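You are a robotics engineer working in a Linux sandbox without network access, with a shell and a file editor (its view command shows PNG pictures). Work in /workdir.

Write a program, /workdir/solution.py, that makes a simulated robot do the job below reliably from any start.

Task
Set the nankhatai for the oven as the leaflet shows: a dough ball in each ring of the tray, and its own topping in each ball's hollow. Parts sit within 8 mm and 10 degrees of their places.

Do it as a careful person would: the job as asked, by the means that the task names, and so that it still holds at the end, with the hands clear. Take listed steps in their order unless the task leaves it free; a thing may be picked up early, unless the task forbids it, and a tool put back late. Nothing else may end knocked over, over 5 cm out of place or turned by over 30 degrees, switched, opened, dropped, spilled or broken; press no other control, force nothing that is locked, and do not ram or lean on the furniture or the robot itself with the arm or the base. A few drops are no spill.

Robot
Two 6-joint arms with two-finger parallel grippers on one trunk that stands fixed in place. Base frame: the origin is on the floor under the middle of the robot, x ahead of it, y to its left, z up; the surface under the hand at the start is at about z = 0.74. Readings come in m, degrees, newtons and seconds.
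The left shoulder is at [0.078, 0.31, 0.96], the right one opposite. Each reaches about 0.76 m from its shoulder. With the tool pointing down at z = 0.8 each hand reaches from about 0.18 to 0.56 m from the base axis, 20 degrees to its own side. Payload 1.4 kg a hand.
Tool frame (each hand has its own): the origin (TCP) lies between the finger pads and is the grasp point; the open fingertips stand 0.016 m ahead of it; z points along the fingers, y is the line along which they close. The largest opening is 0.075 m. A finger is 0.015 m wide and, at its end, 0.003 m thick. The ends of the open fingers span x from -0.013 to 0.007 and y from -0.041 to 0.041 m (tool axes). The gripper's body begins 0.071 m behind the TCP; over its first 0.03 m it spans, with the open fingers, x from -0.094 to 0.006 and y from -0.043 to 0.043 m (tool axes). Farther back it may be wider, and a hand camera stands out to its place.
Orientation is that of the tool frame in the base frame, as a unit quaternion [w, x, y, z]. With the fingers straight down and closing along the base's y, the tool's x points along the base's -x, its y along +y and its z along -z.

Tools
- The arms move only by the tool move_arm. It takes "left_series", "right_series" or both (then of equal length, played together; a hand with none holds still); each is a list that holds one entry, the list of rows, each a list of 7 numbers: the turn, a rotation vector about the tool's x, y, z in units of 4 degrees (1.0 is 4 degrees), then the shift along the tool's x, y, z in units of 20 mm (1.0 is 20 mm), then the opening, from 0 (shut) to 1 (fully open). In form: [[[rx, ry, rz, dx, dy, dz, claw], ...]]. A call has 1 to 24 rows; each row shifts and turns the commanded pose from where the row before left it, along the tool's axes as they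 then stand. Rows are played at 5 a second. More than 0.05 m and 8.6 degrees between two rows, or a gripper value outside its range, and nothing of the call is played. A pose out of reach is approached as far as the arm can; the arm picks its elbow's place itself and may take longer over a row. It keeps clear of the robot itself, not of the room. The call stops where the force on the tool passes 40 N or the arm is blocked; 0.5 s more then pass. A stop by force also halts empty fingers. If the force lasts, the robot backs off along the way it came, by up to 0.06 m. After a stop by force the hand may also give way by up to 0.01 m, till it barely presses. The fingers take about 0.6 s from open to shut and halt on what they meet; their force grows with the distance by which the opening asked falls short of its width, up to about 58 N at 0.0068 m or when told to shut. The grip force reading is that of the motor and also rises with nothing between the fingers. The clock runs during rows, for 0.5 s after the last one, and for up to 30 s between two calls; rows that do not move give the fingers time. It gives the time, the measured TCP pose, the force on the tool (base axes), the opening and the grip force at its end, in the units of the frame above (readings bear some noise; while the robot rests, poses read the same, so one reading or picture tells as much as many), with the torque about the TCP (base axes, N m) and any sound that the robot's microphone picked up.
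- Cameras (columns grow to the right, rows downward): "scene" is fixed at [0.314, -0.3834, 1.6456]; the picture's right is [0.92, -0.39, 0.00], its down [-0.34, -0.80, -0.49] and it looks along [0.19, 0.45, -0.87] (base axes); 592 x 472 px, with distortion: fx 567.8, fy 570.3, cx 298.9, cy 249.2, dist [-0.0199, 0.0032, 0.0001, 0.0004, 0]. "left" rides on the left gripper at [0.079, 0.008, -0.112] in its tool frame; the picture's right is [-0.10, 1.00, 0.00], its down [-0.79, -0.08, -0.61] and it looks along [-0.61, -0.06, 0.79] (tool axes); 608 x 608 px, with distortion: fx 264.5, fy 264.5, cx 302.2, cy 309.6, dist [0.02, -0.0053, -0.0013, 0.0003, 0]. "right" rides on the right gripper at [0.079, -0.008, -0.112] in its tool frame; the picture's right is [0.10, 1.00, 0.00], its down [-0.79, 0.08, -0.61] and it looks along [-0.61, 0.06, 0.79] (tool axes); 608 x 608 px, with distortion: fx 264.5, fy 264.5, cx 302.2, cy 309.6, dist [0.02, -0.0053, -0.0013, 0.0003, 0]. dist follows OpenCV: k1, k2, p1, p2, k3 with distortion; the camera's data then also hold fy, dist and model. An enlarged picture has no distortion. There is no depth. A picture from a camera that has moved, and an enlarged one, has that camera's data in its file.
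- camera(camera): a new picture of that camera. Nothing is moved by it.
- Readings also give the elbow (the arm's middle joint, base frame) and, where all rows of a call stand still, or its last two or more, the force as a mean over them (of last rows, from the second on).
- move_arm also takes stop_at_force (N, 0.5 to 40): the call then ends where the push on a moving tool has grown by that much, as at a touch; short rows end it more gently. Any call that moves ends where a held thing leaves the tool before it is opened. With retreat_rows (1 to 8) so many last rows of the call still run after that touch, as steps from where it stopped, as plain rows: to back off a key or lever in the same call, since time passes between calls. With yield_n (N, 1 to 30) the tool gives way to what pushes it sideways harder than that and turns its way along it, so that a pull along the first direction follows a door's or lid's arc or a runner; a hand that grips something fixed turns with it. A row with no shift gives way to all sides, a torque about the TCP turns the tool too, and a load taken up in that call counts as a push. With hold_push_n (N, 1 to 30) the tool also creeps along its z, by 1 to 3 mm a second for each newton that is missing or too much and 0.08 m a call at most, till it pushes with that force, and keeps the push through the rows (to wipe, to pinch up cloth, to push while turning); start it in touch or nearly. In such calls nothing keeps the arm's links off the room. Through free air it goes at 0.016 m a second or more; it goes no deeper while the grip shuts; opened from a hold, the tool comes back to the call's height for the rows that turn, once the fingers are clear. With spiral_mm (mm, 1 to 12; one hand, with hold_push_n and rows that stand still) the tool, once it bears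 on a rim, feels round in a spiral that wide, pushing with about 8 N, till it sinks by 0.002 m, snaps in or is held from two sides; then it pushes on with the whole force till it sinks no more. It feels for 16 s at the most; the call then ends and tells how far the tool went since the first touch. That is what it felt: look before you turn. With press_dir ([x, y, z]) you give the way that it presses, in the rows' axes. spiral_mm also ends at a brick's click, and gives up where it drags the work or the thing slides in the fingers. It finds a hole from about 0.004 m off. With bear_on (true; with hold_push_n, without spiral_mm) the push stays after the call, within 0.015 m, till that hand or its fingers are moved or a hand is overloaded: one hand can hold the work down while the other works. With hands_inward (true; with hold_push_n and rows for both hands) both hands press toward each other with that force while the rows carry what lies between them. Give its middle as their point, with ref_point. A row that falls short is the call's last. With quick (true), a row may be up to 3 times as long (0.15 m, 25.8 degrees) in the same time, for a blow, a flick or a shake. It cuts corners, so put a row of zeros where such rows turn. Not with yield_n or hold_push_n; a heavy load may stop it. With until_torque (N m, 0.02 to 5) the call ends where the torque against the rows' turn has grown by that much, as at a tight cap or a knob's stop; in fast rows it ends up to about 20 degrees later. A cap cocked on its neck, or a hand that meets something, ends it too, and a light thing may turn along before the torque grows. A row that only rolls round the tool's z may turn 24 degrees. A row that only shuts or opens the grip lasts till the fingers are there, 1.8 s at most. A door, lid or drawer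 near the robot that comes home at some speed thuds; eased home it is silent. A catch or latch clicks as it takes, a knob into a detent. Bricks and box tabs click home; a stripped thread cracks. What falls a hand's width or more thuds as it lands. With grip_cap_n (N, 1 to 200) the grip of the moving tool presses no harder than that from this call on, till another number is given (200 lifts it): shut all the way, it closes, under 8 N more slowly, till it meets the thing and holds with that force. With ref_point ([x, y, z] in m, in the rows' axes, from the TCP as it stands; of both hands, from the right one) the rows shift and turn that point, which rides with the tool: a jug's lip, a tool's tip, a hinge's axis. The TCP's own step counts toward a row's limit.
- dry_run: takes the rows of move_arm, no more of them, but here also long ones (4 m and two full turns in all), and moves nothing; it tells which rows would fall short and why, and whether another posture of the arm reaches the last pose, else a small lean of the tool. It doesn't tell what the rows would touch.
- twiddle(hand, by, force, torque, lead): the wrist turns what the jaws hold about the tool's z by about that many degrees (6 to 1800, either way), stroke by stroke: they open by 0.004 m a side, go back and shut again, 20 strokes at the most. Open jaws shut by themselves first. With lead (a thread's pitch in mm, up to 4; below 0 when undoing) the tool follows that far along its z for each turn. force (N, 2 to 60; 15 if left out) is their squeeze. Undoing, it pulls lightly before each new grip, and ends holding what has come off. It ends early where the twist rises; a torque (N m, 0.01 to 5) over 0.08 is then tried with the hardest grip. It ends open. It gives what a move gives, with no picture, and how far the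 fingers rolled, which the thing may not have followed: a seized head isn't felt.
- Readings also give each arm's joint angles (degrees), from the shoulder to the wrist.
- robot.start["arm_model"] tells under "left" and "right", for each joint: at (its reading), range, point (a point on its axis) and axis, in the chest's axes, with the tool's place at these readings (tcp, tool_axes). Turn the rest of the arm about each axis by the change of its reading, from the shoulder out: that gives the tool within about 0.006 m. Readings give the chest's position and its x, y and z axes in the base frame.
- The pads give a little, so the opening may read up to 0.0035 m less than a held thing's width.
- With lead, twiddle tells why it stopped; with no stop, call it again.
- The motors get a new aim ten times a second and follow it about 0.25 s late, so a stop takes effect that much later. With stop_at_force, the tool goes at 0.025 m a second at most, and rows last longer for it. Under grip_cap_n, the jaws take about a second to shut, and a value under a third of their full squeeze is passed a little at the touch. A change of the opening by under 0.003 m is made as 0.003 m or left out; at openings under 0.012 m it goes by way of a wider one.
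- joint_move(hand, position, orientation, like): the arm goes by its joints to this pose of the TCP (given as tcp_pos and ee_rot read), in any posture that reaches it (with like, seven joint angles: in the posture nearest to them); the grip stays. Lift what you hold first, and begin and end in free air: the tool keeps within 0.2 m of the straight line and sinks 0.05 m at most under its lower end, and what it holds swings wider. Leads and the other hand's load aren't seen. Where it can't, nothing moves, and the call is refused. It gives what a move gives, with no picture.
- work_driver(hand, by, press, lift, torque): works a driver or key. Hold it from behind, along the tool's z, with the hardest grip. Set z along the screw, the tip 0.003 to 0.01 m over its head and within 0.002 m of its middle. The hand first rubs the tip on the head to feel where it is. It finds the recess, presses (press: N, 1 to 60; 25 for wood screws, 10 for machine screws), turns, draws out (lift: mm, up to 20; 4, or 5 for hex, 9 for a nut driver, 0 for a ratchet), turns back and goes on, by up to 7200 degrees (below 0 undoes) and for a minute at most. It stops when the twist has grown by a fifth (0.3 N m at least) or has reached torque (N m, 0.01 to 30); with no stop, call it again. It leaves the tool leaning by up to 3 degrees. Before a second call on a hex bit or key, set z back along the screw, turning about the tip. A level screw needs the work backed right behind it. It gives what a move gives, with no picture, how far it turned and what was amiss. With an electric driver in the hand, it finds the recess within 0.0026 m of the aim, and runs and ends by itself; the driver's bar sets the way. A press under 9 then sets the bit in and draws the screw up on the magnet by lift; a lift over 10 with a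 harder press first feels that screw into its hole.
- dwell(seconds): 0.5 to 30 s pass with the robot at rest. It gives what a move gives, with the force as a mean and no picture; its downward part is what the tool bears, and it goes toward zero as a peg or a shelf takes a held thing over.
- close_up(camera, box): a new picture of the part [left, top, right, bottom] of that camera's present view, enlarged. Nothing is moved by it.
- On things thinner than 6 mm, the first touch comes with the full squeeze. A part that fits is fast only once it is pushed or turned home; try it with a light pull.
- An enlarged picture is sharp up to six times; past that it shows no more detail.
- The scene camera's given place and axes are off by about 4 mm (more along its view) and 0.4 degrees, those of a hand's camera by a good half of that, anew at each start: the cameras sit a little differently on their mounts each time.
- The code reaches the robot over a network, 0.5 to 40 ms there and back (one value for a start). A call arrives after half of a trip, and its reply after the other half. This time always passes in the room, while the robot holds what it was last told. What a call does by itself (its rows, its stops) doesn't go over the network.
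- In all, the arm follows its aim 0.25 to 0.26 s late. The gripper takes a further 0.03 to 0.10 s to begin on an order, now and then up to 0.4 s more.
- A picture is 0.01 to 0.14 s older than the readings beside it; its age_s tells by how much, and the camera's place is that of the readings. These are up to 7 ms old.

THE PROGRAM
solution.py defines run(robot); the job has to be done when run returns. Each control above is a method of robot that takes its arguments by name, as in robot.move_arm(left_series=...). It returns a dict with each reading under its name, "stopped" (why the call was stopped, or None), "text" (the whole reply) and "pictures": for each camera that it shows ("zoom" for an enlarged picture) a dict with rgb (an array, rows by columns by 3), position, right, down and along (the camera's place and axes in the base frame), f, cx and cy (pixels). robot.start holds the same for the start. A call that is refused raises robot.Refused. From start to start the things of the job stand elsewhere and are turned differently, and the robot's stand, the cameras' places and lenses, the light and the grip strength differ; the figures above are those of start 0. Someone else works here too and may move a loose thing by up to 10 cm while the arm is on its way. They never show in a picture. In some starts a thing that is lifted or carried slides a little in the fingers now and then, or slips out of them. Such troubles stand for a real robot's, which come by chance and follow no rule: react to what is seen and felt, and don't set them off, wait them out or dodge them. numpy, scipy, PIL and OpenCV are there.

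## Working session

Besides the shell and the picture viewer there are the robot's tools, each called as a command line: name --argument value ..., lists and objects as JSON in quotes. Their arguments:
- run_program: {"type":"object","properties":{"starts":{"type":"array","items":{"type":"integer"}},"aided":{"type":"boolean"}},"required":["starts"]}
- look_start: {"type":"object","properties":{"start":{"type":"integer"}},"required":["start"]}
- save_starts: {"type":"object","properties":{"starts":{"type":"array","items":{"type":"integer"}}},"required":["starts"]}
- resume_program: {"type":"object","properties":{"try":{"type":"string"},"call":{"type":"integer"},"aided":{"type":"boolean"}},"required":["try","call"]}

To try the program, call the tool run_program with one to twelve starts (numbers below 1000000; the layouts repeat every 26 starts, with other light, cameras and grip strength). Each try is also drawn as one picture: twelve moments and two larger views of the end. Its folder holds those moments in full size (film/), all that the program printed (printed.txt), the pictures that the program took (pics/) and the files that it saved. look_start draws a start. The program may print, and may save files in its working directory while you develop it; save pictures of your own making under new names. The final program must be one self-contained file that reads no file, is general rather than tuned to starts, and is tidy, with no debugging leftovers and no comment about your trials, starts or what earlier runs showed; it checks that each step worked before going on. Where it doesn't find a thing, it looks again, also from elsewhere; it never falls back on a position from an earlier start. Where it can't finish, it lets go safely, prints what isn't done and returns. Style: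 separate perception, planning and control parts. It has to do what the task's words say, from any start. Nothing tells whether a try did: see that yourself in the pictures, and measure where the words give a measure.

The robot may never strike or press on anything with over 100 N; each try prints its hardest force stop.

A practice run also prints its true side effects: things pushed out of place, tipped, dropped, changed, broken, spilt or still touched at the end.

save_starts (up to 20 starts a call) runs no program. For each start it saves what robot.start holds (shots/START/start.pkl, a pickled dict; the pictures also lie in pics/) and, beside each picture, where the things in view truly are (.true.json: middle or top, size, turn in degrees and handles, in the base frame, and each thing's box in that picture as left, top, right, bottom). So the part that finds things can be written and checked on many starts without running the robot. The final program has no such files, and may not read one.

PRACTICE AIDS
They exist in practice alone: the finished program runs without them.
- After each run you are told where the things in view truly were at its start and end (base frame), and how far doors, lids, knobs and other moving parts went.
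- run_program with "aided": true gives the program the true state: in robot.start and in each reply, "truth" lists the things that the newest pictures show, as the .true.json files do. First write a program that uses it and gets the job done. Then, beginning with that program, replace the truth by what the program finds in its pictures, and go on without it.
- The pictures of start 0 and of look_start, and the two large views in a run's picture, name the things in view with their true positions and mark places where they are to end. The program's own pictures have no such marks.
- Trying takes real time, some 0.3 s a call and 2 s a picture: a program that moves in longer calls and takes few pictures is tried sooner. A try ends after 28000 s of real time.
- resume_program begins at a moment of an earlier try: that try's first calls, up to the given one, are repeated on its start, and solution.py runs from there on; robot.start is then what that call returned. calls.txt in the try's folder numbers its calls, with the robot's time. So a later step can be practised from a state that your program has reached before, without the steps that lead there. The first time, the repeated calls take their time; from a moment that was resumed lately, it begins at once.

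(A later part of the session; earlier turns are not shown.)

```bash
cd /workdir; ls; cat build.sh; wc -l src/*.py; cat dev/t_pinch.py
```

```text
__pycache__
build.sh
dev
mont.py
pics
runs
shots
solution.py
src
src_bak_026
src_bak_029
src_bak_030
src_bak_031
src_bak_032
src_bak_035
src_bak_036
src_bak_037
start0
stats.py
viz
#!/bin/bash
# usage: build.sh [extra files appended]
cd /workdir; cat src/*.py "$@" > solution.py; python -m py_compile solution.py && wc -l solution.py
   120 src/a_base.py
    79 src/b_shapes.py
   129 src/c_model.py
   208 src/d_percept.py
   269 src/d_percept2.py
   150 src/d_percept3.py
   235 src/e_world.py
   137 src/f_plan.py
   367 src/f_plan2.py
   186 src/g_control.py
   491 src/h_job.py
  2371 total
import sys,re,glob,collections,numpy as np
rows=[]
for f in sum((glob.glob(f'/workdir/runs/{a}*/trace.txt') for a in sys.argv[1:]),[]):
    kind=w=None;held=False;prev=None
    for l in open(f):
        m=re.search(r'PLAN (\w+) \w+ w([\d.]+) gap([\d.]+)',l)
        if m: kind,w,gap=m[1],float(m[2]),float(m[3])
        m=re.search(r"FREEING \('\w+', 'w([\d.]+)",l)
        if m: w2=float(m[1])
        m=re.search(r'\[(\d+) .*opening ([\d.]+) -> ([\d.]+) calls (\d) ([\d.]+)s grip ([\d.]+)',l)
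        if m and kind and 'settle' in prev and float(m[2])<w and w-float(m[2])<4: rows.append((kind if kind in('almond','cherry','pistachio') else 'ball',w,*map(float,m.groups()[1:]),f.split('/')[3],int(m[1])))
        if 'slip stop' not in l: prev=l
g=collections.defaultdict(list)
for r in rows: g[r[0],round(r[1]/1.3)].append(r)
for k in sorted(g):
    R=g[k];print(k[0],'w%.1f'%np.mean([r[1] for r in R]),len(R),'squeeze %.1f'%np.mean([r[1]-r[2] for r in R]))
    if k[0]!='ball': print('   ',' '.join('%.1f/%.1fN%s'%(r[3]-r[1],r[6],'*%.1fs'%r[5] if r[5]>1.15 else '') for r in sorted(R,key=lambda r:r[6])[::max(1,len(R)//18)]),'| long:',[(r[7][4:],r[8],round(r[3]-r[1],1),r[5],r[6]) for r in R if r[5]>1.15 or r[6]>6][:12])
    else: print('    long:',[(r[7][4:],r[8],round(r[3]-r[1],1),r[5],r[6]) for r in R if r[5]>1.15 or r[6]>6][:12])
```

```bash
cd /workdir; cat src/g_control.py
```

```text
# ======================================================================================
# Control
# ======================================================================================

ROW_TURN, ROW_SHIFT, MOST_ROWS = 4 * DEG, 20 * MM, 24
JOINT_FRICTION = DEG * np.array([0.2, 0.7, 0.35, 0.25, 0.28, 0.22])     # by how much a sliding joint trails its aim
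LAST_STRETCH = DEG * np.array([0, 1.5, -1.6, 0.95, 0, 0])       # a short way down on which no lifting joint sticks
MOST_DROOP = 2.5 * DEG
DRIVES, OPENINGS = MM * np.array([[5, 10, 80], [0, 10, 80]])    # nearly shut, the fingers outrun their drive
TOUCH = 2.8                 # newtons of upward force that tell that the hand has come down on something
SLIP = "left the tool"      # in the reason for a stop when a held thing seems to slip; on soft things it may be untrue
SHORT = "out of reach"      # in a reply when the arm has only come near a row's pose


class Arm:
    """Moves one arm so that its fingers really get where they are sent, and works its camera."""

    def __init__(self, robot, side):
        self.robot, self.side = robot, side
        self.model = ArmModel(side)
        self.play = np.zeros(6)             # which side of its gear play each joint lies on
        self.way = np.zeros(6)              # which way each joint was last driven
        self.droop = np.zeros(6)            # reading less aim, apart from friction
        self.adrift = False                 # whether the robot's commanded pose may differ from the aim
        self.claw = 1.0
        self.load = NO_LOAD
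        self.cast = None
        self.joints = None
        self._lens = Picture(robot.start["pictures"][side])
        self._read(robot.start)
        self.aim = self.joints

    @property
    def pose(self):
        return self.model.tool_pose(self.joints, self.play)

    @property
    def camera_pose(self):
        return self.model.camera_pose(self.joints, self.play)

    def picture(self):
        return Picture(self.robot.camera(camera=self.side)["pictures"][self.side], self.camera_pose, self.cast)

    def view(self):
        return TableView(self.picture(), self.model.mount, self.opening, self.load)

    def outline(self, kind, centre):
        """The outline of a part that shows near this place in an enlarged picture, or None."""
        self._lens.pose = self.camera_pose
        pixels = self._lens.project(centre + (SHAPES[kind].radius + 10 * MM) * np.vstack([np.eye(3), -np.eye(3)]))
        middle, size = self._lens.project(centre), self._lens.rgb.shape[0]
        half = np.clip(abs(pixels - middle).max(), size / 12, size / 2)
        middle = np.clip(middle, half, size - half)
        reply = self.robot.close_up(camera=self.side, box=[int(edge) for edge in np.r_[middle - half, middle + half]])
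        return trace_outline(Picture(reply["pictures"]["zoom"], self.camera_pose, self.cast), kind, centre)

    def set_opening(self, opening):
        """Sets the fingers in one stroke. Their drive goes by whole millimetres and makes up for any rest with a hard
        squeeze, so it is asked for a little less than a whole number of them."""
        for _ in range(3):
            drives = np.interp(self.opening, OPENINGS, DRIVES) + MM * np.arange(-80, 80)
            drive = drives[abs(np.interp(drives, DRIVES, OPENINGS) - opening).argmin()]
            self.claw = float(np.clip(np.interp(drive + 0.25 * MM, DRIVES, OPENINGS) / OPEN, 0, 1))
            self._send([self.aim])
            if abs(self.opening - opening) < 3 * MM:
                break

    def travel(self, goal, terrain, opening=None):
        """Goes to a pose over everything on the table, and changes the opening on the way. Whether it got there."""
        points = hand_points(self.opening, self.load)
        if opening is not None:
            self.claw = float(min(opening / OPEN, 1))
            points = np.vstack([points, finger_points(opening)])
        arrived = self._follow(lambda detour: plan_travel(self.model, self.pose, goal, terrain, points, detour))
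        if arrived and self.adrift:
            self._anchor()
        return arrived

    def rise(self, terrain):
        """Goes straight up until the hand is free to travel."""
        goal = hover_over(self.pose, terrain, hand_points(self.opening, self.load))
        return self._follow(lambda _: plan_glide(self.model, self.pose, goal, self.play), still=0)

    def settle(self, goal, sideways, above, below):
        """Brings the fingertips down to a pose, again and again until they are within slowly widening bounds."""
        target, droop, high = apply(goal, FINGERTIP), self.droop, np.inf
        for slack in np.linspace(1, 2, 8):
            joints = self.model.joints_for(goal, self.play)
            if abs(joints[0] - self.joints[0]) < 0.3 * DEG:     # the wrist makes small steps sideways better
                joints[0] = self.joints[0]
            tips = apply(self.model.tool_pose(joints + 1e-4 * np.eye(6) * [0, 1, 1, 1, 1, 0], self.play), FINGERTIP)
            slopes = (tips - tips[0]).T / 1e-4
            steer = np.linalg.pinv(slopes, 0.01)
            joints = joints + steer @ (target - tips[0])
            stretch = LAST_STRETCH - steer @ (slopes @ LAST_STRETCH + 6 * MM * UP)
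            path = plan_glide(self.model, self.pose, self.model.tool_pose(joints - stretch, self.play), self.play)
            stop = self._drive([*path[:-1], joints - stretch, joints - stretch, joints - stretch / 2, joints])
            if stop and (len(self.load) or SLIP not in stop):
                break
            miss = apply(self.pose, FINGERTIP) - target
            if length(miss[:2]) < slack * sideways and -below < miss[2] / slack < above:
                return True
            if miss[2] > 3 * MM and miss[2] > 0.8 * high > 2 * MM and self.lift > TOUCH:
                break
            high = miss[2]
        self.droop = droop
        return False

    def sweep(self, start, way):
        """Draws the hand along a straight way from a pose at which it stands, or toward which it presses."""
        self._drive(plan_glide(self.model, start, shifted(start, way), self.play, 3 * MM))

    def _follow(self, plan, still=2):
        """Drives along a planned way in free air; plans again after a slip, and one detour after another stop."""
        detour = False
        for _ in range(12):
            stop = self._drive(plan(detour), still)
            if not stop:
                return True
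            if SLIP not in stop:
                if detour:
                    break
                detour = True
        return False

    def _drive(self, path, still=2):
        """Drives the joint readings along a path, aiming ahead of each by its friction. Gives the reason for a stop."""
        before, aim, aims = self.joints, self.aim, []
        driven = np.zeros(6, bool)
        for joints in path:
            moving = abs(joints - before) > 0.06 * DEG
            self.way = np.where(moving, np.sign(joints - before), self.way)
            lead = JOINT_FRICTION * self.way - self.droop
            aim = np.where(moving, np.clip(joints + lead, *JOINT_LIMITS), aim)
            before, driven = np.where(moving, aim - lead, before), driven | moving
            aims.append(aim)
        stop = self._send(aims + [aim] * still)
        if still and not stop:
            lag = driven * (self.joints - before)
            self.adrift |= abs(lag).max() > 3 * DEG
            self.droop = np.clip(self.droop + 0.35 * lag, -MOST_DROOP, MOST_DROOP)
        return stop

    def _send(self, aims):
        """Plays the rows that take the commanded pose through these joint aims. Gives the reason for a stop."""
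        rows, pose = [], self.model.forward(self.aim)
        for goal in self.model.forward(np.array(aims)):
            extent = difference(pose, goal)
            parts = int(max(length(extent[:3]) / 0.045, length(extent[3:]) / (8 * DEG))) + 1
            for _ in range(parts):
                shift, twist = (extent / parts).reshape(2, 3) @ pose[:3, :3]
                rows.append([*map(float, twist / ROW_TURN), *map(float, shift / ROW_SHIFT), self.claw])
                pose = nudged(pose, extent / parts)
        for first in range(0, len(rows), MOST_ROWS):
            reply = self.robot.move_arm(**{self.side + "_series": [rows[first:first + MOST_ROWS]]})
            self._read(reply)
            if reply["stopped"] or SHORT in reply["text"]:
                self.aim, self.adrift = self.joints - (0 if reply["stopped"] else self.droop), True
                return reply["stopped"] or SHORT
        self.aim = aims[-1]
        return None

    def _anchor(self):
        """Rows only add to the commanded pose, which a stop changes. This sets it to the aim outright."""
        pose = self.model.forward(self.aim)
        *xyz, w = Rotation.from_matrix(pose[:3, :3]).as_quat().tolist()
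        with suppress(self.robot.Refused):
            reply = self.robot.joint_move(hand=self.side, position=pose[:3, 3].tolist(), orientation=[w, *xyz],
                                          like=np.insert(self.aim / DEG, 2, 0).tolist())
            self._read(reply)
            self.adrift = bool(reply["stopped"])

    def _read(self, reply):
        """Takes in a reply; the tool's pose refines the coarsely rounded joint angles."""
        joints = DEG * np.array(reply[self.side + "_joint angles"], float)[[0, 1, 3, 4, 5, 6]]
        w, *xyz = reply[self.side + "_ee_rot"]
        read = frame(Rotation.from_quat([*xyz, w]).as_matrix(), reply[self.side + "_tcp_pos"])
        pose, weights = self.model.forward(joints), np.array([5, 5, 5, 0.8, 0.8, 0.8])
        slopes = (difference(pose, self.model.forward(joints + 1e-4 * np.eye(6))) * weights).T / 1e-4
        joints = joints + np.linalg.solve(slopes.T @ slopes + np.eye(6), slopes.T @ (difference(pose, read) * weights))
        if self.joints is not None:
            self.play = np.clip(self.play + (joints - self.joints) / GEAR_PLAY, -1, 1)
        self.joints, self.clock, self.lift = joints, reply["clock"], reply[self.side + "_wrist_force"][2]
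        self.opening, self.grip_force = reply[self.side + "_grip_width"], reply[self.side + "_grip_force"]
```

```bash
cd /workdir; sed -n 1,420p src/h_job.py
```

```text
# ======================================================================================
# The job
# ======================================================================================

RESTS = {"left": frame(hand_rotation(35 * DEG, 0), [0.25, 0.45, 0.88]),
         "right": frame(hand_rotation(-5 * DEG, 0), [0.28, -0.32, 0.88])}
SURVEY_LINES = np.array([0.37, 0.21, 0.0, -0.2, -0.34, -0.48])      # to the left of the tray's middle
CALIBRATION_VIEWS = 10
MOST_TRIES = 24         # moves of one part before the next step is begun without it
MOST_TIME = 7200        # seconds after which no further move is begun
SHORT_MOVE = 0.1        # over which a part is carried low, without a look from above
LEAST_GRIP = 0.5        # newtons that tell that the fingers bear on a topping
CLEAR_LEAD = 10         # of a fit that leaves no doubt about how a part lies
# What a part's pose in the fingers may be off by, along and about the tool's axes.
JUST_TAKEN = (MM * np.array([0.3, 1.5, 0.3]), DEG * np.array([2, 1, 2]))
UNCHANGED = (0.2 * MM, 0.3 * DEG)
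SLID = (MM * np.array([4, 0.3, 4]), DEG * np.array([1, 20, 1]))


class Unfinished(Exception):
    """The job cannot go on."""


class TrayMoved(Exception):
    """The tray is no longer where it was measured."""


class Scout:
    """Moves the cameras about to find out where things are. One arm is out at a time; the other rests."""

    def __init__(self, robot):
        self.robot = robot
        self.rng = np.random.default_rng(0)
        self.arms = {side: Arm(robot, side) for side in RESTS}
        self.out = set(RESTS)
        self.unknown_terrain = Terrain(CLUTTER_Z + 5 * MM)
        self.world = None

    def terrain(self):
        return self.world.terrain() if self.world else self.unknown_terrain

    def park(self, keep=None):
        for side in sorted(self.out - {keep}):
            if self.arms[side].travel(RESTS[side], self.terrain(), OPEN):
                self.out.discard(side)

    def arm(self, side):
        self.park(keep=side)
        self.out.add(side)
        return self.arms[side]

    def arm_near(self, point):
        ways = {side: length(point - arm.model.foot) - 0.08 * (side in self.out) for side, arm in self.arms.items()}
        return self.arm(min(ways, key=ways.get))

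    def look_over(self, arm, centre, radius, terrain):
        """Takes the camera to where it looks down on a patch of the table, if there is such a place."""
        loaded = len(arm.load) > 0
        opening = arm.opening if loaded else OPEN
        pose = plan_overview(arm.model, arm.joints, centre, radius, terrain, self.rng, opening, arm.load)
        if pose is not None:
            arm.travel(pose, terrain, None if loaded else OPEN)

    def locate_tray(self):
        """The tray's pose, from the scene camera or from a hand; the hands see it better once they are calibrated."""
        for side in ("left", "right", "left", "right", None) if self.world else (None, None, "left", "right"):
            if side:
                middle = self.world.tray[:3, 3] if self.world else np.array([0.52, 0.13, LINER_Z])
                self.look_over(self.arm(side), middle, 0.22, self.unknown_terrain)
                picture = self.arms[side].picture()
            else:
                self.park()
                picture = Picture(self.robot.camera(camera="scene")["pictures"]["scene"])
            tray = find_tray(picture)
            if tray is not None:
                return tray
        raise Unfinished("the tray was not found")

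    def calibrate(self, arm, tray):
        """Measures an arm's errors and its camera's colour cast on the rings of the tray. Whether that worked."""
        model = arm.model = ArmModel(arm.side)
        tints = []
        for _ in range(2 * CALIBRATION_VIEWS):
            pose = plan_calibration_view(model, arm.joints, tray, self.unknown_terrain, self.rng)
            if pose is None:
                continue
            arm.travel(pose, self.unknown_terrain, OPEN)
            picture = arm.picture()
            sighting = sight_camera(picture, tray)
            if sighting:
                model.learn(arm.joints, arm.play, *sighting)
                picture.pose, centres = sighting[0], apply(tray, RINGS)
                seen = in_sight(model.mount, apply(inverse(arm.pose), centres))
                tints += list(tint(picture.sample(centres[None])[0, seen]))
            if len(model.sightings) == CALIBRATION_VIEWS:
                arm.cast = np.median(tints, 0)
                break
        sound = len(model.sightings) == CALIBRATION_VIEWS and model.is_sound()
        if not sound:
            arm.model = ArmModel(arm.side)
        return sound

    def prepare(self):
        """Calibrates both arms on a tray that stays where it is meanwhile, and surveys the table."""
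        tray = self.locate_tray()
        for _ in range(5):
            sound = all(self.calibrate(self.arm(side), tray) for side in self.arms)
            before, tray = tray, self.locate_tray()
            if sound and is_same_tray(tray, before):
                return self.survey(before)
        raise Unfinished("the arms could not be calibrated on the tray")

    def survey(self, tray, wide=False):
        """Looks over the tray and the boards beside it, or over all the table in reach, and maps what is there."""
        across = np.arange(0.66, -0.45, -0.13) if wide else np.maximum(tray[1, 3] + SURVEY_LINES, -0.42)
        ahead = np.array([0.3, 0.45, 0.6]) + self.rng.uniform(-0.03, 0.03) if wide else np.array([0.4, 0.61])
        views = []
        for number, y in enumerate(across):
            for x in ahead[::(-1) ** number]:
                centre = np.array([x, y, BOARD_Z])
                arm = self.arm_near(centre)
                self.look_over(arm, centre, 0.12, self.unknown_terrain)
                views.append(arm.view())
        world = self.world or World()
        world.arrange(tray, *map_table(views, tray))
        world.mirages.clear()
        world.observe(*views)
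        self.world = world

    def glance(self, arm):
        """Takes in what a camera sees from where it is."""
        view = arm.view()
        if has_moved(view.picture, self.world.tray):
            raise TrayMoved
        self.world.observe(view)

    def follow_tray(self):
        """Measures the tray anew. If it has moved, so may everything on it and next to it."""
        tray = self.locate_tray()
        if not is_same_tray(tray, self.world.tray):
            self.world.parts.clear()
            self.survey(tray)

    def look_closely(self, arm, part, earlier=()):
        """Takes the camera to where it sees a part well, from another side than the earlier ones. Whether it did."""
        pose = plan_close_look(arm.model, arm.joints, part, earlier, self.world, self.rng)
        return pose is not None and arm.travel(pose, self.terrain(), OPEN)

    def outline(self, arm, part, centre):
        """What can be trusted of the outline of a part that is expected at this place, or None."""
        outline = arm.outline(part.kind, centre)
        return outline and self.world.trim(outline, part)

    def inspect(self, part):
        """Measures a part from close by and from several sides. One that is not there is forgotten."""
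        arm, outlines, ways, fit = self.arm_near(part.centre), [], [], None
        part.exact = False
        for _ in range(5):
            if not self.look_closely(arm, part, ways):
                continue
            ways.append(unit(arm.camera_pose[:3, 3] - part.centre))
            outline = self.outline(arm, part, part.centre)
            if len(ways) == 1 or outline is None:
                self.glance(arm)
                if part not in self.world.parts:
                    return
            if outline is None:
                if len(ways) > 1 and not outlines:
                    break
                continue
            outlines.append(outline)
            if len(outlines) > 1:
                trial = fit_part(part.shape, outlines[-3:], part.pose)
                if trial.matches and self.world.is_possible(part, trial.pose):
                    fit, eye = trial, outline.eye
                    if fit.lead > CLEAR_LEAD:
                        break
        if fit:
            self.world.record(part, fit.pose, eye)
        else:
            self.world.parts.remove(part)
            self.world.mirages.append(part)

    def remeasure(self, arm, part):
        """Where a measured part shows from the camera's present place; None if it is not as it was."""
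        outline = self.outline(arm, part, part.centre)
        pose = outline and refit_part(part.shape, outline, part.pose, pose_doubt(1.5 * MM, 1.5 * DEG))
        if pose is None or lies_differently(part.shape, pose, part.pose) > 6 * DEG:
            return None
        return frame(part.pose[:3, :3], pose[:3, 3]) if length(pose[:3, 3] - part.centre) < 3.5 * MM else None

    def review(self):
        """Looks once more at every part on the tray, and measures anew whatever has changed."""
        for ring in range(len(RINGS)):
            centre = apply(self.world.tray, RINGS[ring])
            parts = [part for part in self.world.parts if length((part.centre - centre)[:2]) < RING_RADIUS]
            if parts:
                arm = self.arm_near(centre)
                self.look_closely(arm, max(parts, key=lambda part: part.centre[2]))
                self.glance(arm)
                for part in [part for part in parts if not part.exact or self.remeasure(arm, part) is None]:
                    if part in self.world.parts:
                        self.inspect(part)


class Transfer:
    """Carries out one move of a part, and checks each stage of it."""

    def __init__(self, scout, part, move):
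        self.scout, self.world, self.part, self.move = scout, scout.world, part, move
        self.arm = scout.arm(move.side)
        self.source = None      # while the fingers are shut on the part: the tool's pose at which it was taken

    def run(self):
        """Whether the part was taken and set down. In any case the hand ends empty and clear of the table."""
        try:
            return self.take() and self.deliver()
        finally:
            self.back_out()

    def take(self):
        """Shuts the fingers on the part, if that is still as it was measured."""
        arm, part, grasp, terrain = self.arm, self.part, self.move.grasp, self.world.terrain()
        hover = hover_over(part.pose @ grasp.holds, terrain, hand_points(grasp.openings))
        seen = self.scout.remeasure(arm, part) if arm.travel(hover, terrain, grasp.openings) else None
        part.exact = False
        bound = (1.5 if part.shape is BALL else 0.8) * MM
        if seen is None or not arm.settle(seen @ grasp.holds, max(bound, MM), bound, 1.2 * MM):
            return False
        part.pinches = (*part.pinches[-2:], (grasp.widths, arm.pose[2, 0]))
        if not self.pinch():
            return False
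        self.source = arm.pose
        self.world.parts.remove(part)
        line = self.source[:3, 1]
        self.hold(shifted(seen, line * (line @ (self.source[:3, 3] - seen[:3, 3]))))
        self.measure_hold(JUST_TAKEN)
        return True

    def pinch(self):
        """Shuts the fingers just so far that they bear on the part, and no harder than is safe. Whether they do."""
        arm, part, grasp = self.arm, self.part, self.move.grasp
        opening = grasp.widths - part.shape.squeeze * (1 - 0.4 * grasp.holds[2, 1] ** 2)        # flat faces give less
        if part.shape is BALL:      # dough is too soft for the force to tell anything
            arm.set_opening(opening - MM * (part.failures > 1))
            return True
        for tighter in MM * np.arange(1 + (part.failures > 0) if part.shape is CHERRY else 3):
            arm.set_opening(opening - tighter)
            force = arm.grip_force
            if LEAST_GRIP < force < part.shape.most_grip:
                return True
            arm.set_opening(grasp.openings)
            if force > LEAST_GRIP:
                break
        return False

    def hold(self, pose):
        self.move = replace(self.move, grasp=replace(self.move.grasp, holds=inverse(pose) @ self.arm.pose))
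        self.arm.load = apply(inverse(self.move.grasp.holds), self.part.shape.dots)

    def held_pose(self):
        return self.arm.pose @ inverse(self.move.grasp.holds)

    def measure_hold(self, spreads=UNCHANGED):
        """Whether the part is in the fingers. Measures how it sits there: nearly as expected, or else slid."""
        arm, part, expected = self.arm, self.part, self.held_pose()
        outline = self.scout.outline(arm, part, expected[:3, 3])
        if outline and part.shape is not CHERRY:    # between the fingers its rim is too faint to be measured
            blurred = self.world.blends_in(part.kind, expected[:3, 3], outline.eye)
            for trial in [spreads] if blurred else [spreads, SLID]:
                pose = refit_part(part.shape, outline, expected, pose_doubt(*trial, arm.pose[:3, :3]))
                if pose is not None:
                    self.hold(pose)
                    return True
        return arm.grip_force > 1.5 or bool(outline and outline.offset(expected[:3, 3]) < part.shape.radius / 2 + MM)

    def deliver(self):
        """Carries the part to its setting, sees that both are as expected, and lets go."""
        arm, world = self.arm, self.world
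        for _ in range(4):
            arm.rise(world.terrain())
            if length(self.move.release[:3, 3] - arm.pose[:3, 3]) > SHORT_MOVE:
                self.scout.look_over(arm, self.move.setting[:3, 3], 0.06, world.terrain())
                if not self.check():
                    return False
            terrain = world.terrain()
            arm.travel(hover_over(self.move.release, terrain, hand_points(arm.opening, arm.load)), terrain)
            if not self.check():
                return False
            off = difference(arm.pose, self.move.release)
            if length(off[:2]) < 15 * MM and length(off[3:]) < 15 * DEG and self.set_down():
                return True
        return False

    def check(self):
        """Looks at the table and the fingers and adapts the move to both. Whether it can go on."""
        self.scout.glance(self.arm)
        move = self.measure_hold() and adapt_move(self.arm.model, self.world, self.part, self.move, self.scout.rng)
        self.move = move or self.move
        return bool(move)

    def set_down(self):
        """Lowers the part the last of the way and lets go, if it gets to its setting."""
        sideways = 3 * MM if self.move.ring is None else 1.5 * MM if self.part.shape is BALL else MM
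        arrived = self.arm.settle(self.move.release, sideways, 1.2 * MM, DROP)
        if arrived:
            self.let_go(self.held_pose())
        return arrived

    def let_go(self, pose):
        """Opens the fingers; the part is expected at this pose."""
        self.part.pose = pose
        self.world.parts.append(self.part)
        self.source, self.arm.load = None, NO_LOAD
        self.arm.set_opening(max(self.arm.opening, self.move.grasp.widths) + 2 * RELEASE_GAP)

    def back_out(self):
        """Puts a part that is still held back where it was, and lifts the open hand."""
        arm, terrain = self.arm, self.world.terrain()
        if self.source is not None:
            arm.rise(terrain)
            held = self.measure_hold()
            arm.travel(hover_over(self.source, terrain, hand_points(arm.opening, arm.load)), terrain)
            if held and self.measure_hold():
                arm.settle(shifted(self.source, DROP * UP), 1.5 * MM, 1.2 * MM, DROP)
            self.let_go(self.part.pose)
        arm.rise(self.world.terrain())


class Twist(Transfer):
    """Turns and shifts a ball just clear of the liner, so that the topping on it stays put."""

    def deliver(self):
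        arm_error = self.held_pose()[:3, 3] - self.part.centre      # much the same at both ends of so short a move
        self.move.release = shifted(self.move.setting @ self.move.grasp.holds, arm_error + DROP * UP)
        return any(self.set_down() for _ in range(3))


class Job:
    def __init__(self, robot):
        self.scout = Scout(robot)

    @property
    def world(self):
        return self.scout.world

    def run(self):
        """Goes through the leaflet's steps and looks at the result; again if something is then missing."""
        self.scout.prepare()
        for _ in range(3):
            for _ in range(12):
                try:
                    for kind in ROWS:
                        self.fill_row(kind)
                    self.scout.review()
                    break
                except TrayMoved:
                    self.scout.follow_tray()
            if not self.missing():
                return

    def missing(self):
        """How many parts of each kind are not in their places."""
        parts = self.world.parts if self.world else []
        placed = Counter(part.kind for part in parts if self.world.ring_of(part) is not None)
        return Counter(dict.fromkeys(ROWS, 3)) - placed

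    def fill_row(self, kind):
        """Does one step of the leaflet."""
        world, searches = self.world, 0
        for part in world.parts:
            if part.kind == kind:
                part.tries = 0
        for _ in range(6 * MOST_TRIES):
            if max(arm.clock for arm in self.scout.arms.values()) > MOST_TIME:
                raise Unfinished("the job takes too long")
            places = world.open_places(kind)
            loose = [part for part in world.parts
                     if part.kind == kind and part.tries < MOST_TRIES and world.ring_of(part) is None]
            if not places or (not loose and searches == 2):
                return
            if not loose:
                self.scout.survey(world.tray, wide=searches > 0)
                searches += 1
                continue
            part = min(loose, key=lambda part: (part.tries // 5, not part.exact, -min(part.score, 0.9), part.centre[0]))
            if part.exact:
                self.advance(part, places)
            else:
                self.scout.inspect(part)

    def advance(self, part, places):
        """Takes a part one move nearer to one of these places, or clears the way for that."""
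        world, part.tries = self.world, part.tries + 1
        ball = world.carrier(part)
        if part.tries % 2 and world.is_off_centre(ball or part) and self.twist(ball or part, 0.0):
            return
        world.forget_riders(part)
        blockers = {ring: world.crowding(part, place[:3, 3]) for ring, place in places.items()}
        free = {ring: place for ring, place in places.items() if not blockers[ring]}
        if not free:
            self.clear_away(blockers[min(blockers)][0])
            return
        move = self.plan(plan_move, part, free)
        if ball and not part.shape.is_round and (move is None or move.ring is None or move.grasp.risks > 0.6):
            angle = wanted_twist(world.tray, ball, part)
            if angle and self.twist(ball, angle):
                return
        move, neighbours = self.or_freeing(move, part), world.crowding(part, part.centre, 40 * MM)
        if move is None and neighbours and part.tries % 3 != 1:
            self.clear_away(neighbours[part.tries // 3 % len(neighbours)])
            return
        hard = move is None or (move.grasp.risks > 1.3 and part.failures % 2)
        if hard and part.shape is not BALL and not ball and self.nudge(part):
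            move = None
        self.transfer(part, move)
        ball = world.ball_beside(part) if part.failures % 4 == 3 else None
        if ball:    # the topping is cleared away before the ball can go back
```

```bash
cd /workdir; sed -n 420,500p src/h_job.py; grep -n -i "slip stop" -B2 -A2 runs/039_start177/trace.txt | head -80
```

```text
        if ball:    # the topping is cleared away before the ball can go back
            self.clear_away(ball)
            self.fill_row(ball.kind)

    def or_freeing(self, move, part):
        """A planned move, or one that only frees the part if its grasp is doubtful and that one's is better."""
        doubt = move.grasp.risks + 0.3 * part.failures if move else np.inf
        freeing = self.plan(plan_freeing, part) if doubt > 0.9 else None
        return freeing if freeing and freeing.grasp.risks + STEP_RISK < doubt else move

    def plan(self, planner, *arguments):
        return planner([arm.model for arm in self.scout.arms.values()], self.world, *arguments, self.scout.rng)

    def transfer(self, part, move):
        """Makes a move, if there is one, and looks where the part then is."""
        part.failures = 0 if move and Transfer(self.scout, part, move).run() else part.failures + 1
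        if not (move and part.failures):
            part.pinches = ()
        if part.failures in (2, 5):     # a board may have been pushed
            self.scout.survey(self.world.tray)
        if part in self.world.parts:
            self.scout.inspect(part)

    def twist(self, ball, angle):
        """Centres a ball in its ring and turns it with its topping, if an arm can. Whether that was tried."""
        move, riders = self.plan(plan_twist, ball, angle), self.world.riders(ball)
        if move is None:
            return False
        for rider in riders:
            rider.exact = False
        Twist(self.scout, ball, move).run()
        for part in (ball, *riders):
            if part in self.world.parts:
                self.scout.inspect(part)
        return True

    def nudge(self, part):
        """Shoves a topping toward a place where it is easier to take, if an arm can. Whether that was tried."""
        stroke = self.plan(plan_nudge, part)
        if stroke is None:
            return False
        arm, terrain, opening = self.scout.arm(stroke.side), self.world.terrain(), 3 * part.shape.radius
        hover = hover_over(stroke.start, terrain, np.vstack([hand_points(opening), finger_points(0.0)]))
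        seen = self.scout.remeasure(arm, part) if arm.travel(hover, terrain, opening) else None
        if seen is not None:
            start = shifted(stroke.start, seen[:3, 3] - part.centre)
            arm.set_opening(0.0)
            if arm.settle(start, MM, PRESS, MM):
                arm.sweep(start, stroke.way)
                part.pose = shifted(part.pose, stroke.way / 2)
            arm.rise(terrain)
        part.exact = False
        return True

    def clear_away(self, part):
        """Sets a part that is in the way down on a free spot, once it has been seen from close by."""
        if part.exact:
            self.world.forget_riders(part)
            self.transfer(part, self.or_freeing(self.plan(plan_move, part, {}), part))
        else:
            self.scout.inspect(part)


def run(robot):
    job = Job(robot)
    try:
        job.run()
    except (Unfinished, robot.Refused) as reason:
        print(f"stopped early: {reason}")
    job.scout.park()
    missing = ", ".join(f"{count} {kind}" for kind, count in job.missing().items())
    print(f"not in place: {missing}" if missing else "all parts are in place")
30-[141 301s]   remeasure cardamom [-0.1  0.1  0.2] ok | err [ 1.6  0.0  0.7] true t0 dyaw 0
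31-[145 309s]   settle True calls 4 miss [ 1.5 -0.4  1.6] rot [ 0.1 -0.3 -0.1] elbow 95 F [-3.7, -0.6, 1.4]
32:[146 310s] slip stop
33-[146 310s]   opening 38.1 -> 38.4 calls 1 0.9s grip 0.3
34-[147 310s]   hold [-0.1 -0.4 -0.3] [ 0.6 -0.5 -0.7] ok w38.4/0.3N t1 | err [ 1.4 -0.8  0.3] true t0 dyaw 0
--
56-[194 400s]   remeasure almond [-0.2  0.3 -0.2] ok | err [-2.5 -0.0  0.2] true t0 dyaw -0
57-[196 404s]   settle True calls 2 miss [ 0.2 -0.2 -1.1] rot [ 0.6  0.2 -0.2] elbow 95 F [-3.2, -0.5, 0.5]
58:[197 405s] slip stop
59-[197 405s]   opening 12.4 -> 12.9 calls 1 1.6s grip 12.0
60-[198 405s]   hold [ 0.2  0.4 -0.1] [ 0.2 -0.8  0.6] ok w12.9/12.0N t1 | err [-2.7 -0.0 -0.9] true t1 dyaw -0
--
77-[241 493s]   remeasure almond [-0.5 -0.3  0.0] ok | err [-1.9 -0.1  0.5] true t0 dyaw -1
78-[244 499s]   settle True calls 3 miss [-0.2  0.0  0.5] rot [-0.2 -0.3  0.2] elbow 69 F [-3.1, -2.0, 2.1]
79:[245 501s] slip stop
80-[245 501s]   opening 12.4 -> 12.2 calls 1 1.2s grip 45.0
81-[246 502s]   opening 19.8 -> 20.1 calls 1 1.3s grip 0.0
--
109-[330 681s]   remeasure almond [ 0.2 -1.1 -0.3] ok | err [-1.4  1.0  0.2] true t0 dyaw -0
110-[332 685s]   settle True calls 2 miss [ 0.0 -0.5  0.2] rot [-0.2 -0.2  0.4] elbow 129 F [-1.3, -1.1, 0.4]
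111:[333 687s] slip stop
112-[333 687s]   opening 12.4 -> 12.2 calls 1 2.0s grip 48.8
113-[334 688s]   opening 31.9 -> 31.9 calls 1 0.9s grip 0.0
--
135-[412 844s]   remeasure almond [ 0.4 -0.2 -0.1] ok | err [-1.9  1.5  0.3] true t0 dyaw -1
136-[415 850s]   settle True calls 3 miss [ 0.4  0.1  0.7] rot [-0.4 -0.0  0.1] elbow 128 F [-1.7, -0.7, 1.3]
137:[416 852s] slip stop
138-[416 852s]   opening 12.4 -> 12.2 calls 1 1.9s grip 47.5
139-[417 853s]   opening 31.9 -> 32.3 calls 1 1.0s grip 0.1
--
154-[477 991s]   remeasure almond [ 0.2  0.5  0.5] ok | err [-1.6  2.3  1.0] true t0 dyaw -1
155-[479 995s]   settle True calls 2 miss [-1.1 -0.4 -0.5] rot [-0.2 -0.3  0.3] elbow 129 F [-1.3, -0.9, 1.5]
156:[480 996s] slip stop
157-[480 996s]   opening 12.4 -> 12.9 calls 1 1.1s grip 11.8
158-[481 996s]   hold [ 0.4  0.3  0.0] [-0.2 -0.4  0.3] ok w12.9/11.8N t0 | err [-1.5  2.5 -0.0] true t3 dyaw -1
```

```bash
cd /workdir; for r in 035 036 037 038 039; do echo == $r; grep -h "opening .* grip" runs/${r}_*/trace.txt | awk '{g=$NF; if (g+0>8) print}' | head -20; done; cat dev/trace.py
```

```text
== 035
[406 853s]   opening 21.9 -> 21.5 calls 1 1.6s grip 49.7
== 036
[375 745s]   opening 12.4 -> 12.2 calls 1 1.1s grip 45.6
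== 037
[463 880s]   opening 8.0 -> 8.3 calls 1 0.9s grip 8.5
[372 732s]   opening 8.0 -> 8.5 calls 1 0.9s grip 9.0
== 038
[84 192s]   opening 0.0 -> 0.0 calls 1 1.0s grip 38.8
[102 231s]   opening 0.0 -> 0.0 calls 1 1.1s grip 39.3
[116 261s]   opening 0.0 -> 0.0 calls 1 1.1s grip 40.1
[129 292s]   opening 0.0 -> 0.0 calls 1 1.5s grip 39.8
[146 330s]   opening 0.0 -> 0.0 calls 1 1.1s grip 40.0
[157 352s]   opening 0.0 -> 0.0 calls 1 1.1s grip 40.5
[89 217s]   opening 0.0 -> 0.0 calls 1 1.0s grip 46.2
[109 263s]   opening 0.0 -> 0.0 calls 1 1.1s grip 45.8
[122 292s]   opening 0.0 -> 0.0 calls 1 1.0s grip 45.9
[141 336s]   opening 0.0 -> 0.0 calls 1 1.0s grip 41.4
[155 366s]   opening 0.0 -> 0.0 calls 1 1.0s grip 41.0
[175 410s]   opening 0.0 -> 0.0 calls 1 1.0s grip 44.5
[188 445s]   opening 0.0 -> 0.0 calls 1 1.1s grip 46.7
[99 223s]   opening 0.0 -> 0.0 calls 1 1.0s grip 43.7
[111 251s]   opening 0.0 -> 0.0 calls 1 1.1s grip 43.2
[134 309s]   opening 0.0 -> 0.0 calls 1 1.0s grip 44.5
[150 342s]   opening 0.0 -> 0.0 calls 1 1.0s grip 40.3
[168 382s]   opening 0.0 -> 0.0 calls 1 1.0s grip 40.8
[181 411s]   opening 0.0 -> 0.0 calls 1 1.0s grip 39.4
[86 207s]   opening 0.0 -> 0.0 calls 1 1.0s grip 36.2
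== 039
[324 656s]   opening 0.0 -> 0.0 calls 1 1.0s grip 46.0
[369 746s]   opening 0.0 -> 0.0 calls 1 1.0s grip 45.9
[449 913s]   opening 0.0 -> 0.0 calls 1 1.0s grip 46.0
[460 936s]   opening 0.0 -> 0.0 calls 1 1.0s grip 45.8
[502 1032s]   opening 0.0 -> 0.0 calls 1 1.1s grip 45.8
[518 1067s]   opening 0.0 -> 0.0 calls 1 1.0s grip 45.8
[197 405s]   opening 12.4 -> 12.9 calls 1 1.6s grip 12.0
[227 463s]   opening 0.0 -> 0.0 calls 1 1.1s grip 40.3
[245 501s]   opening 12.4 -> 12.2 calls 1 1.2s grip 45.0
[333 687s]   opening 12.4 -> 12.2 calls 1 2.0s grip 48.8
[416 852s]   opening 12.4 -> 12.2 calls 1 1.9s grip 47.5
[480 996s]   opening 12.4 -> 12.9 calls 1 1.1s grip 11.8
[369 758s]   opening 0.0 -> 0.0 calls 1 1.0s grip 45.6
[406 847s]   opening 0.0 -> 0.0 calls 1 1.4s grip 46.0
[417 874s]   opening 0.0 -> 0.0 calls 1 1.1s grip 45.9
[518 1105s]   opening 0.0 -> 0.0 calls 1 1.0s grip 45.9
[559 1206s]   opening 0.0 -> 0.0 calls 1 1.1s grip 45.8
[242 501s]   opening 0.0 -> 0.0 calls 1 1.0s grip 38.2


# ---- development tracing (never part of the final file)
import pickle, time, traceback
np.set_printoptions(precision=1, suppress=True, linewidth=220, floatmode='fixed', sign=' ')
LOG = dict(outl=[], views=[], cal={}, snaps=[])
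CAP = [4800]
class Tap:
    def __init__(s, robot): s.r = robot; s.start = robot.start; s.Refused = robot.Refused; s.last = robot.start; s.n = 0; s.truth = []; s.pic = None; s.clock = 0; s.k = 0; s.t0 = time.time()
    def __getattr__(s, n):
        def f(**k):
            if time.time() - s.t0 > CAP[0]: raise TimeoutError('dev cap')
            s.last = getattr(s.r, n)(**k); s.n += 1; s.clock = s.last.get('clock', s.clock)
            if n in ('move_arm', 'joint_move'): s.mv = s.last
            if n in ('camera', 'close_up'): s.truth = s.last.get('truth') or []; s.pic = list(s.last['pictures'].values())[0]; s.k += 1
            if s.last.get('stopped'): P('slip stop' if 'left the tool' in s.last['stopped'] else 'STOPPED ' + s.last['stopped'][:120])
            for line in s.last.get('text', '').split('\n'):
                if 'sound' in line.lower() or 'thud' in line.lower(): P('SOUND', line)
            return s.last
        return f
TAP = None
OUT = open('trace.txt', 'w')
def P(*a): print(f'[{TAP.n} {TAP.clock:.0f}s]', *a, flush=True, file=OUT)
def desc(T): return 'y%.0f p%.0f r%.0f' % (wrap(bearing(T[:3, 1]) - np.pi / 2) / DEG, np.arctan2(-T[2, 0], -T[2, 2]) / DEG, np.arcsin(T[2, 1]) / DEG)
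def pdesc(T): return '%s t%.0f yaw%.0f' % (T[:3, 3] * 1000, tilt(T) / DEG, bearing(T[:3, 0]) / DEG)
OFF = [np.eye(4)]
def vs_truth(kind, pose):
    m = [t for t in TAP.truth if kind in t['name']]
    if not m: return ''
    pose = OFF[0] @ pose
    t = min(m, key=lambda t: length(pose[:3, 3] - t['centre']))
    return '| err %s true t%d dyaw %.0f' % ((pose[:3, 3] - t['centre']) * 1000, t['tilt'], 0 if SHAPES[kind].is_round else wrap(bearing(pose[:3, 0]) - t['yaw'] * DEG) / DEG)
def hook(owner, name):
    old = getattr(owner, name) if isinstance(owner, type) else owner[name]
    def deco(f):
        def new(*a, **k): return f(old, *a, **k)
        if isinstance(owner, type): setattr(owner, name, staticmethod(new) if isinstance(owner.__dict__[name], staticmethod) else new)
        else: owner[name] = new
    return deco
G = globals()
def meta(p): return {k: v for k, v in p.items() if k != 'rgb'}
def dump(): pickle.dump(LOG, open('log.pkl', 'wb'))
@hook(Scout, 'locate_tray')
def _(old, s):
    T = old(s); tt = [t for t in TAP.truth if 'tray' in t['name']]
    if tt: OFF[0] = tray_pose(*tt[0]['centre'][:2], tt[0]['yaw'] * DEG) @ inverse(T)
    P('tray', pdesc(T)); LOG['off'] = OFF[0]; return T
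@hook(ArmModel, 'learn')
def _(old, m, joints, play, camera, cov):
    tip = inverse(m.mount)[:3, 3]; m.errs = getattr(m, 'errs', []) + [length(apply(m.camera_pose(joints, play), tip) - apply(camera, tip)) * 1000]
    old(m, joints, play, camera, cov)
@hook(Scout, 'calibrate')
def _(old, s, arm, tray):
    ok = old(s, arm, tray); P('calibrated', ok, arm.side, np.array(getattr(arm.model, 'errs', [])), 'cast', arm.cast is not None and arm.cast * 100)
    LOG['cal'][arm.side] = dict(err=arm.model._errors, cast=arm.cast, sight=arm.model.sightings); return ok
@hook(Scout, 'survey')
def _(old, s, tray, wide=False):
    old(s, tray, wide); w = s.world
    P('survey', wide, [np.round(b[1] * 1000).tolist() for b in w.boards], ' '.join('%s(%.0f,%.0f)%.2f' % (p.kind[:4], *p.centre[:2] * 1000, p.score) for p in w.parts))
    LOG['table'] = (w.tray, w.boards, np.packbits(w.clutter))
@hook(Arm, 'view')
def _(old, a):
    v = old(a); LOG['views'].append(dict(n=TAP.n, k=TAP.k, side=a.side, pose=v.picture.pose, opening=a.opening, load=a.load, meta=meta(TAP.pic))); return v
@hook(World, 'observe')
def _(old, w, *views):
    before = list(w.parts); old(w, *views)
    d = lambda p: '%s(%.0f,%.0f,%.0f)%.2f' % (p.kind[:4], *p.centre * 1000, p.score)
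    gone, new = [d(p) for p in before if p not in w.parts], [d(p) for p in w.parts if p not in before]
    if before and (gone or new): P('  observe: gone', gone, 'new', new)
@hook(Arm, 'outline')
def _(old, arm, kind, centre):
    o = old(arm, kind, centre)
    LOG['outl'].append(dict(n=TAP.n, k=TAP.k, side=arm.side, kind=kind, guess=centre.copy(), pose=arm.camera_pose, tool=arm.pose, opening=arm.opening, held=len(arm.load) > 0, meta=meta(TAP.pic), truth=TAP.truth, ok=o is not None))
    if o is None: P('   no outline', kind, centre * 1000)
    return o
FITS = []
@hook(G, 'fit_part')
def _(old, shape, outlines, guess):
    f = old(shape, outlines, guess); FITS.append('%s%.0f' % ('' if f.matches else 'BAD', min(f.lead, 99)))
    LOG['outl'][-1].setdefault('fits', []).append(dict(guess=guess, pose=f.pose, matches=f.matches, count=len(outlines))); return f
@hook(G, 'refit_part')
def _(old, shape, outline, guess, doubt):
    T = old(shape, outline, guess, doubt); FITS.append('BAD' if T is None else 'ok')
    LOG['outl'][-1].setdefault('fits', []).append(dict(guess=guess, doubt=doubt, pose=guess if T is None else T, matches=T is not None, count=1)); return T
def fits():
    s = ','.join(FITS); FITS.clear(); return s
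@hook(Scout, 'inspect')
def _(old, s, part):
    old(s, part)
    if part in s.world.parts:
        pl = s.world.places(part.kind); near = min(pl.values(), key=lambda T: length(T[:3, 3] - part.centre), default=None)
        extra = '' if near is None or length(near[:3, 3] - part.centre) > 0.02 else 'PLACE off %s turn %.1f ring %s' % ((part.centre - near[:3, 3]) * 1000, lies_differently(part.shape, part.pose, near) / DEG, s.world.ring_of(part))
        P('inspect', part.kind, pdesc(part.pose), fits(), vs_truth(part.kind, part.pose), extra)
    else: P('inspect', part.kind, part.centre * 1000, 'MIRAGE' if part in s.world.mirages else 'GONE', fits(), vs_truth(part.kind, part.pose))
@hook(Scout, 'remeasure')
def _(old, s, arm, part):
    T = old(s, arm, part); P('  remeasure', part.kind, 'CHANGED' if T is None else (T[:3, 3] - part.centre) * 1000, fits(), vs_truth(part.kind, part.pose if T is None else T)); return T
@hook(G, 'plan_move')
def _(old, models, world, part, places, rng):
    LOG['snaps'].append(dict(n=TAP.n, part=world.parts.index(part), parts=[dict(vars(p)) for p in world.parts])); dump()
    t0 = time.process_time(); mv = old(models, world, part, places, rng)
    if mv is None: P('PLAN NONE', part.kind)
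    else: P('PLAN', part.kind, mv.side, 'w%.1f gap%.1f' % (mv.grasp.widths * 1000, (mv.grasp.openings - mv.grasp.widths) * 500), desc(part.pose @ mv.grasp.holds), 'r%.2f' % mv.grasp.risks, '-> ring', mv.ring, pdesc(mv.setting), desc(mv.release), 'drop %.1f' % (1000 * (mv.release - mv.setting @ mv.grasp.holds)[2, 3]), 'risk %.2f' % mv.risk, '%.1fs' % (time.process_time() - t0))
    return mv
@hook(G, 'plan_freeing')
def _(old, models, world, part, rng):
    mv = old(models, world, part, rng)
    P('FREEING', mv and (mv.side, 'w%.1f' % (mv.grasp.widths * 1000), desc(part.pose @ mv.grasp.holds), 'r%.2f' % mv.grasp.risks, pdesc(mv.setting), 'risk %.2f' % mv.risk)); return mv
@hook(Arm, '_send')
def _(old, a, aims):
    j0 = a.joints; stop = old(a, aims)
    if stop == SHORT: P('STOPPED fell short', [l[-110:] for l in TAP.mv['text'].split('\n') if SHORT in l], a.side, 'from', j0 / DEG, 'at', a.joints / DEG, 'aims', aims[-1] / DEG)
    elif stop and SLIP not in stop: P('   where', a.side, apply(a.pose, FINGERTIP) * 1000, desc(a.pose), 'from', j0 / DEG, 'at', a.joints / DEG, 'to', aims[-1] / DEG, 'F', TAP.mv[a.side + '_wrist_force'])
    return stop
@hook(Arm, '_anchor')
def _(old, a):
    j0, p0 = a.joints, a.pose; old(a); P('  anchor', 'FAILED' if a.adrift else '', (a.joints - j0) / DEG, (a.pose - p0)[:3, 3] * 1000, 'droop', a.droop / DEG)
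@hook(Arm, 'settle')
def _(old, a, goal, *b):
    n = TAP.n; ok = old(a, goal, *b)
    P('  settle', ok, 'calls', TAP.n - n, 'miss', (apply(a.pose, FINGERTIP) - apply(goal, FINGERTIP)) * 1000, 'rot', rotation_between(goal, a.pose) / DEG, 'elbow %.0f' % (a.joints[2] / DEG), 'F', TAP.mv[a.side + '_wrist_force']); return ok
@hook(Arm, 'set_opening')
def _(old, a, w):
    n, c = TAP.n, TAP.clock; old(a, w); P('  opening %.1f -> %.1f' % (w * 1000, a.opening * 1000), 'calls', TAP.n - n, '%.1fs' % (TAP.clock - c), 'grip', TAP.mv[a.side + '_grip_force'])
@hook(Transfer, 'measure_hold')
def _(old, t, *spread):
    before = t.held_pose(); r = old(t, *spread); d = difference(before, t.held_pose())
    P('  hold' if r else '  hold LOST', d[:3] * 1000, d[3:] / DEG, fits(), 'w%.1f/%.1fN' % (t.arm.opening * 1000, TAP.mv[t.arm.side + '_grip_force']), 't%.0f' % (tilt(t.held_pose()) / DEG), vs_truth(t.part.kind, t.held_pose())); return r
@hook(G, 'adapt_move')
def _(old, model, world, part, move, rng):
    new = old(model, world, part, move, rng)
    if not new or new.ring != move.ring or length(new.setting[:3, 3] - move.setting[:3, 3]) > 0.01: P('  ADAPT', move.ring, '->', new and (new.ring, pdesc(new.setting)))
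    return new
@hook(G, 'plan_twist')
def _(old, models, world, ball, angle, rng):
    mv = old(models, world, ball, angle, rng); P('TWIST %.0f' % (angle / DEG), mv and (mv.side, desc(ball.pose @ mv.grasp.holds), desc(mv.release), 'risk %.2f' % mv.risk)); return mv
@hook(Job, 'clear_away')
def _(old, j, part): P('CLEAR', part.kind, part.centre * 1000, part.exact); return old(j, part)
@hook(Scout, 'review')
def _(old, s): P('REVIEW'); return old(s)
@hook(G, 'has_moved')
def _(old, pic, tray):
    r = old(pic, tray)
    if r: d = difference(tray, find_tray(pic, tray, 2.5)); P('TRAY MOVED', d[:2] * 1000, d[5] / DEG)
    return r
@hook(Transfer, 'run')
def _(old, t):
    ok = old(t)
    if not ok: P('TRANSFER FAILED')
    return ok
_run = run
def run(robot):
    global TAP
    TAP = Tap(robot); t0 = time.time()
    try: _run(TAP)
    except TimeoutError: print('dev cap')
    except Exception: print(traceback.format_exc()[-900:])
    P('real %.0fs cpu %.0fs' % (time.time() - t0, time.process_time())); dump()
@hook(G, 'plan_nudge')
def _(old, models, world, part, rng):
    s = old(models, world, part, rng)
    P('NUDGE', part.kind, s and (s.side, desc(s.start), 'tip %s' % ((apply(s.start, FINGERTIP) - part.centre) * 1000), 'way %s' % (s.way * 1000), 'risk %.2f' % s.risk)); return s
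@hook(Arm, 'sweep')
def _(old, a, start, way):
    old(a, start, way); P('  sweep miss', (apply(a.pose, FINGERTIP) - apply(start, FINGERTIP) - way) * 1000, 'F', TAP.mv[a.side + '_wrist_force'])
```

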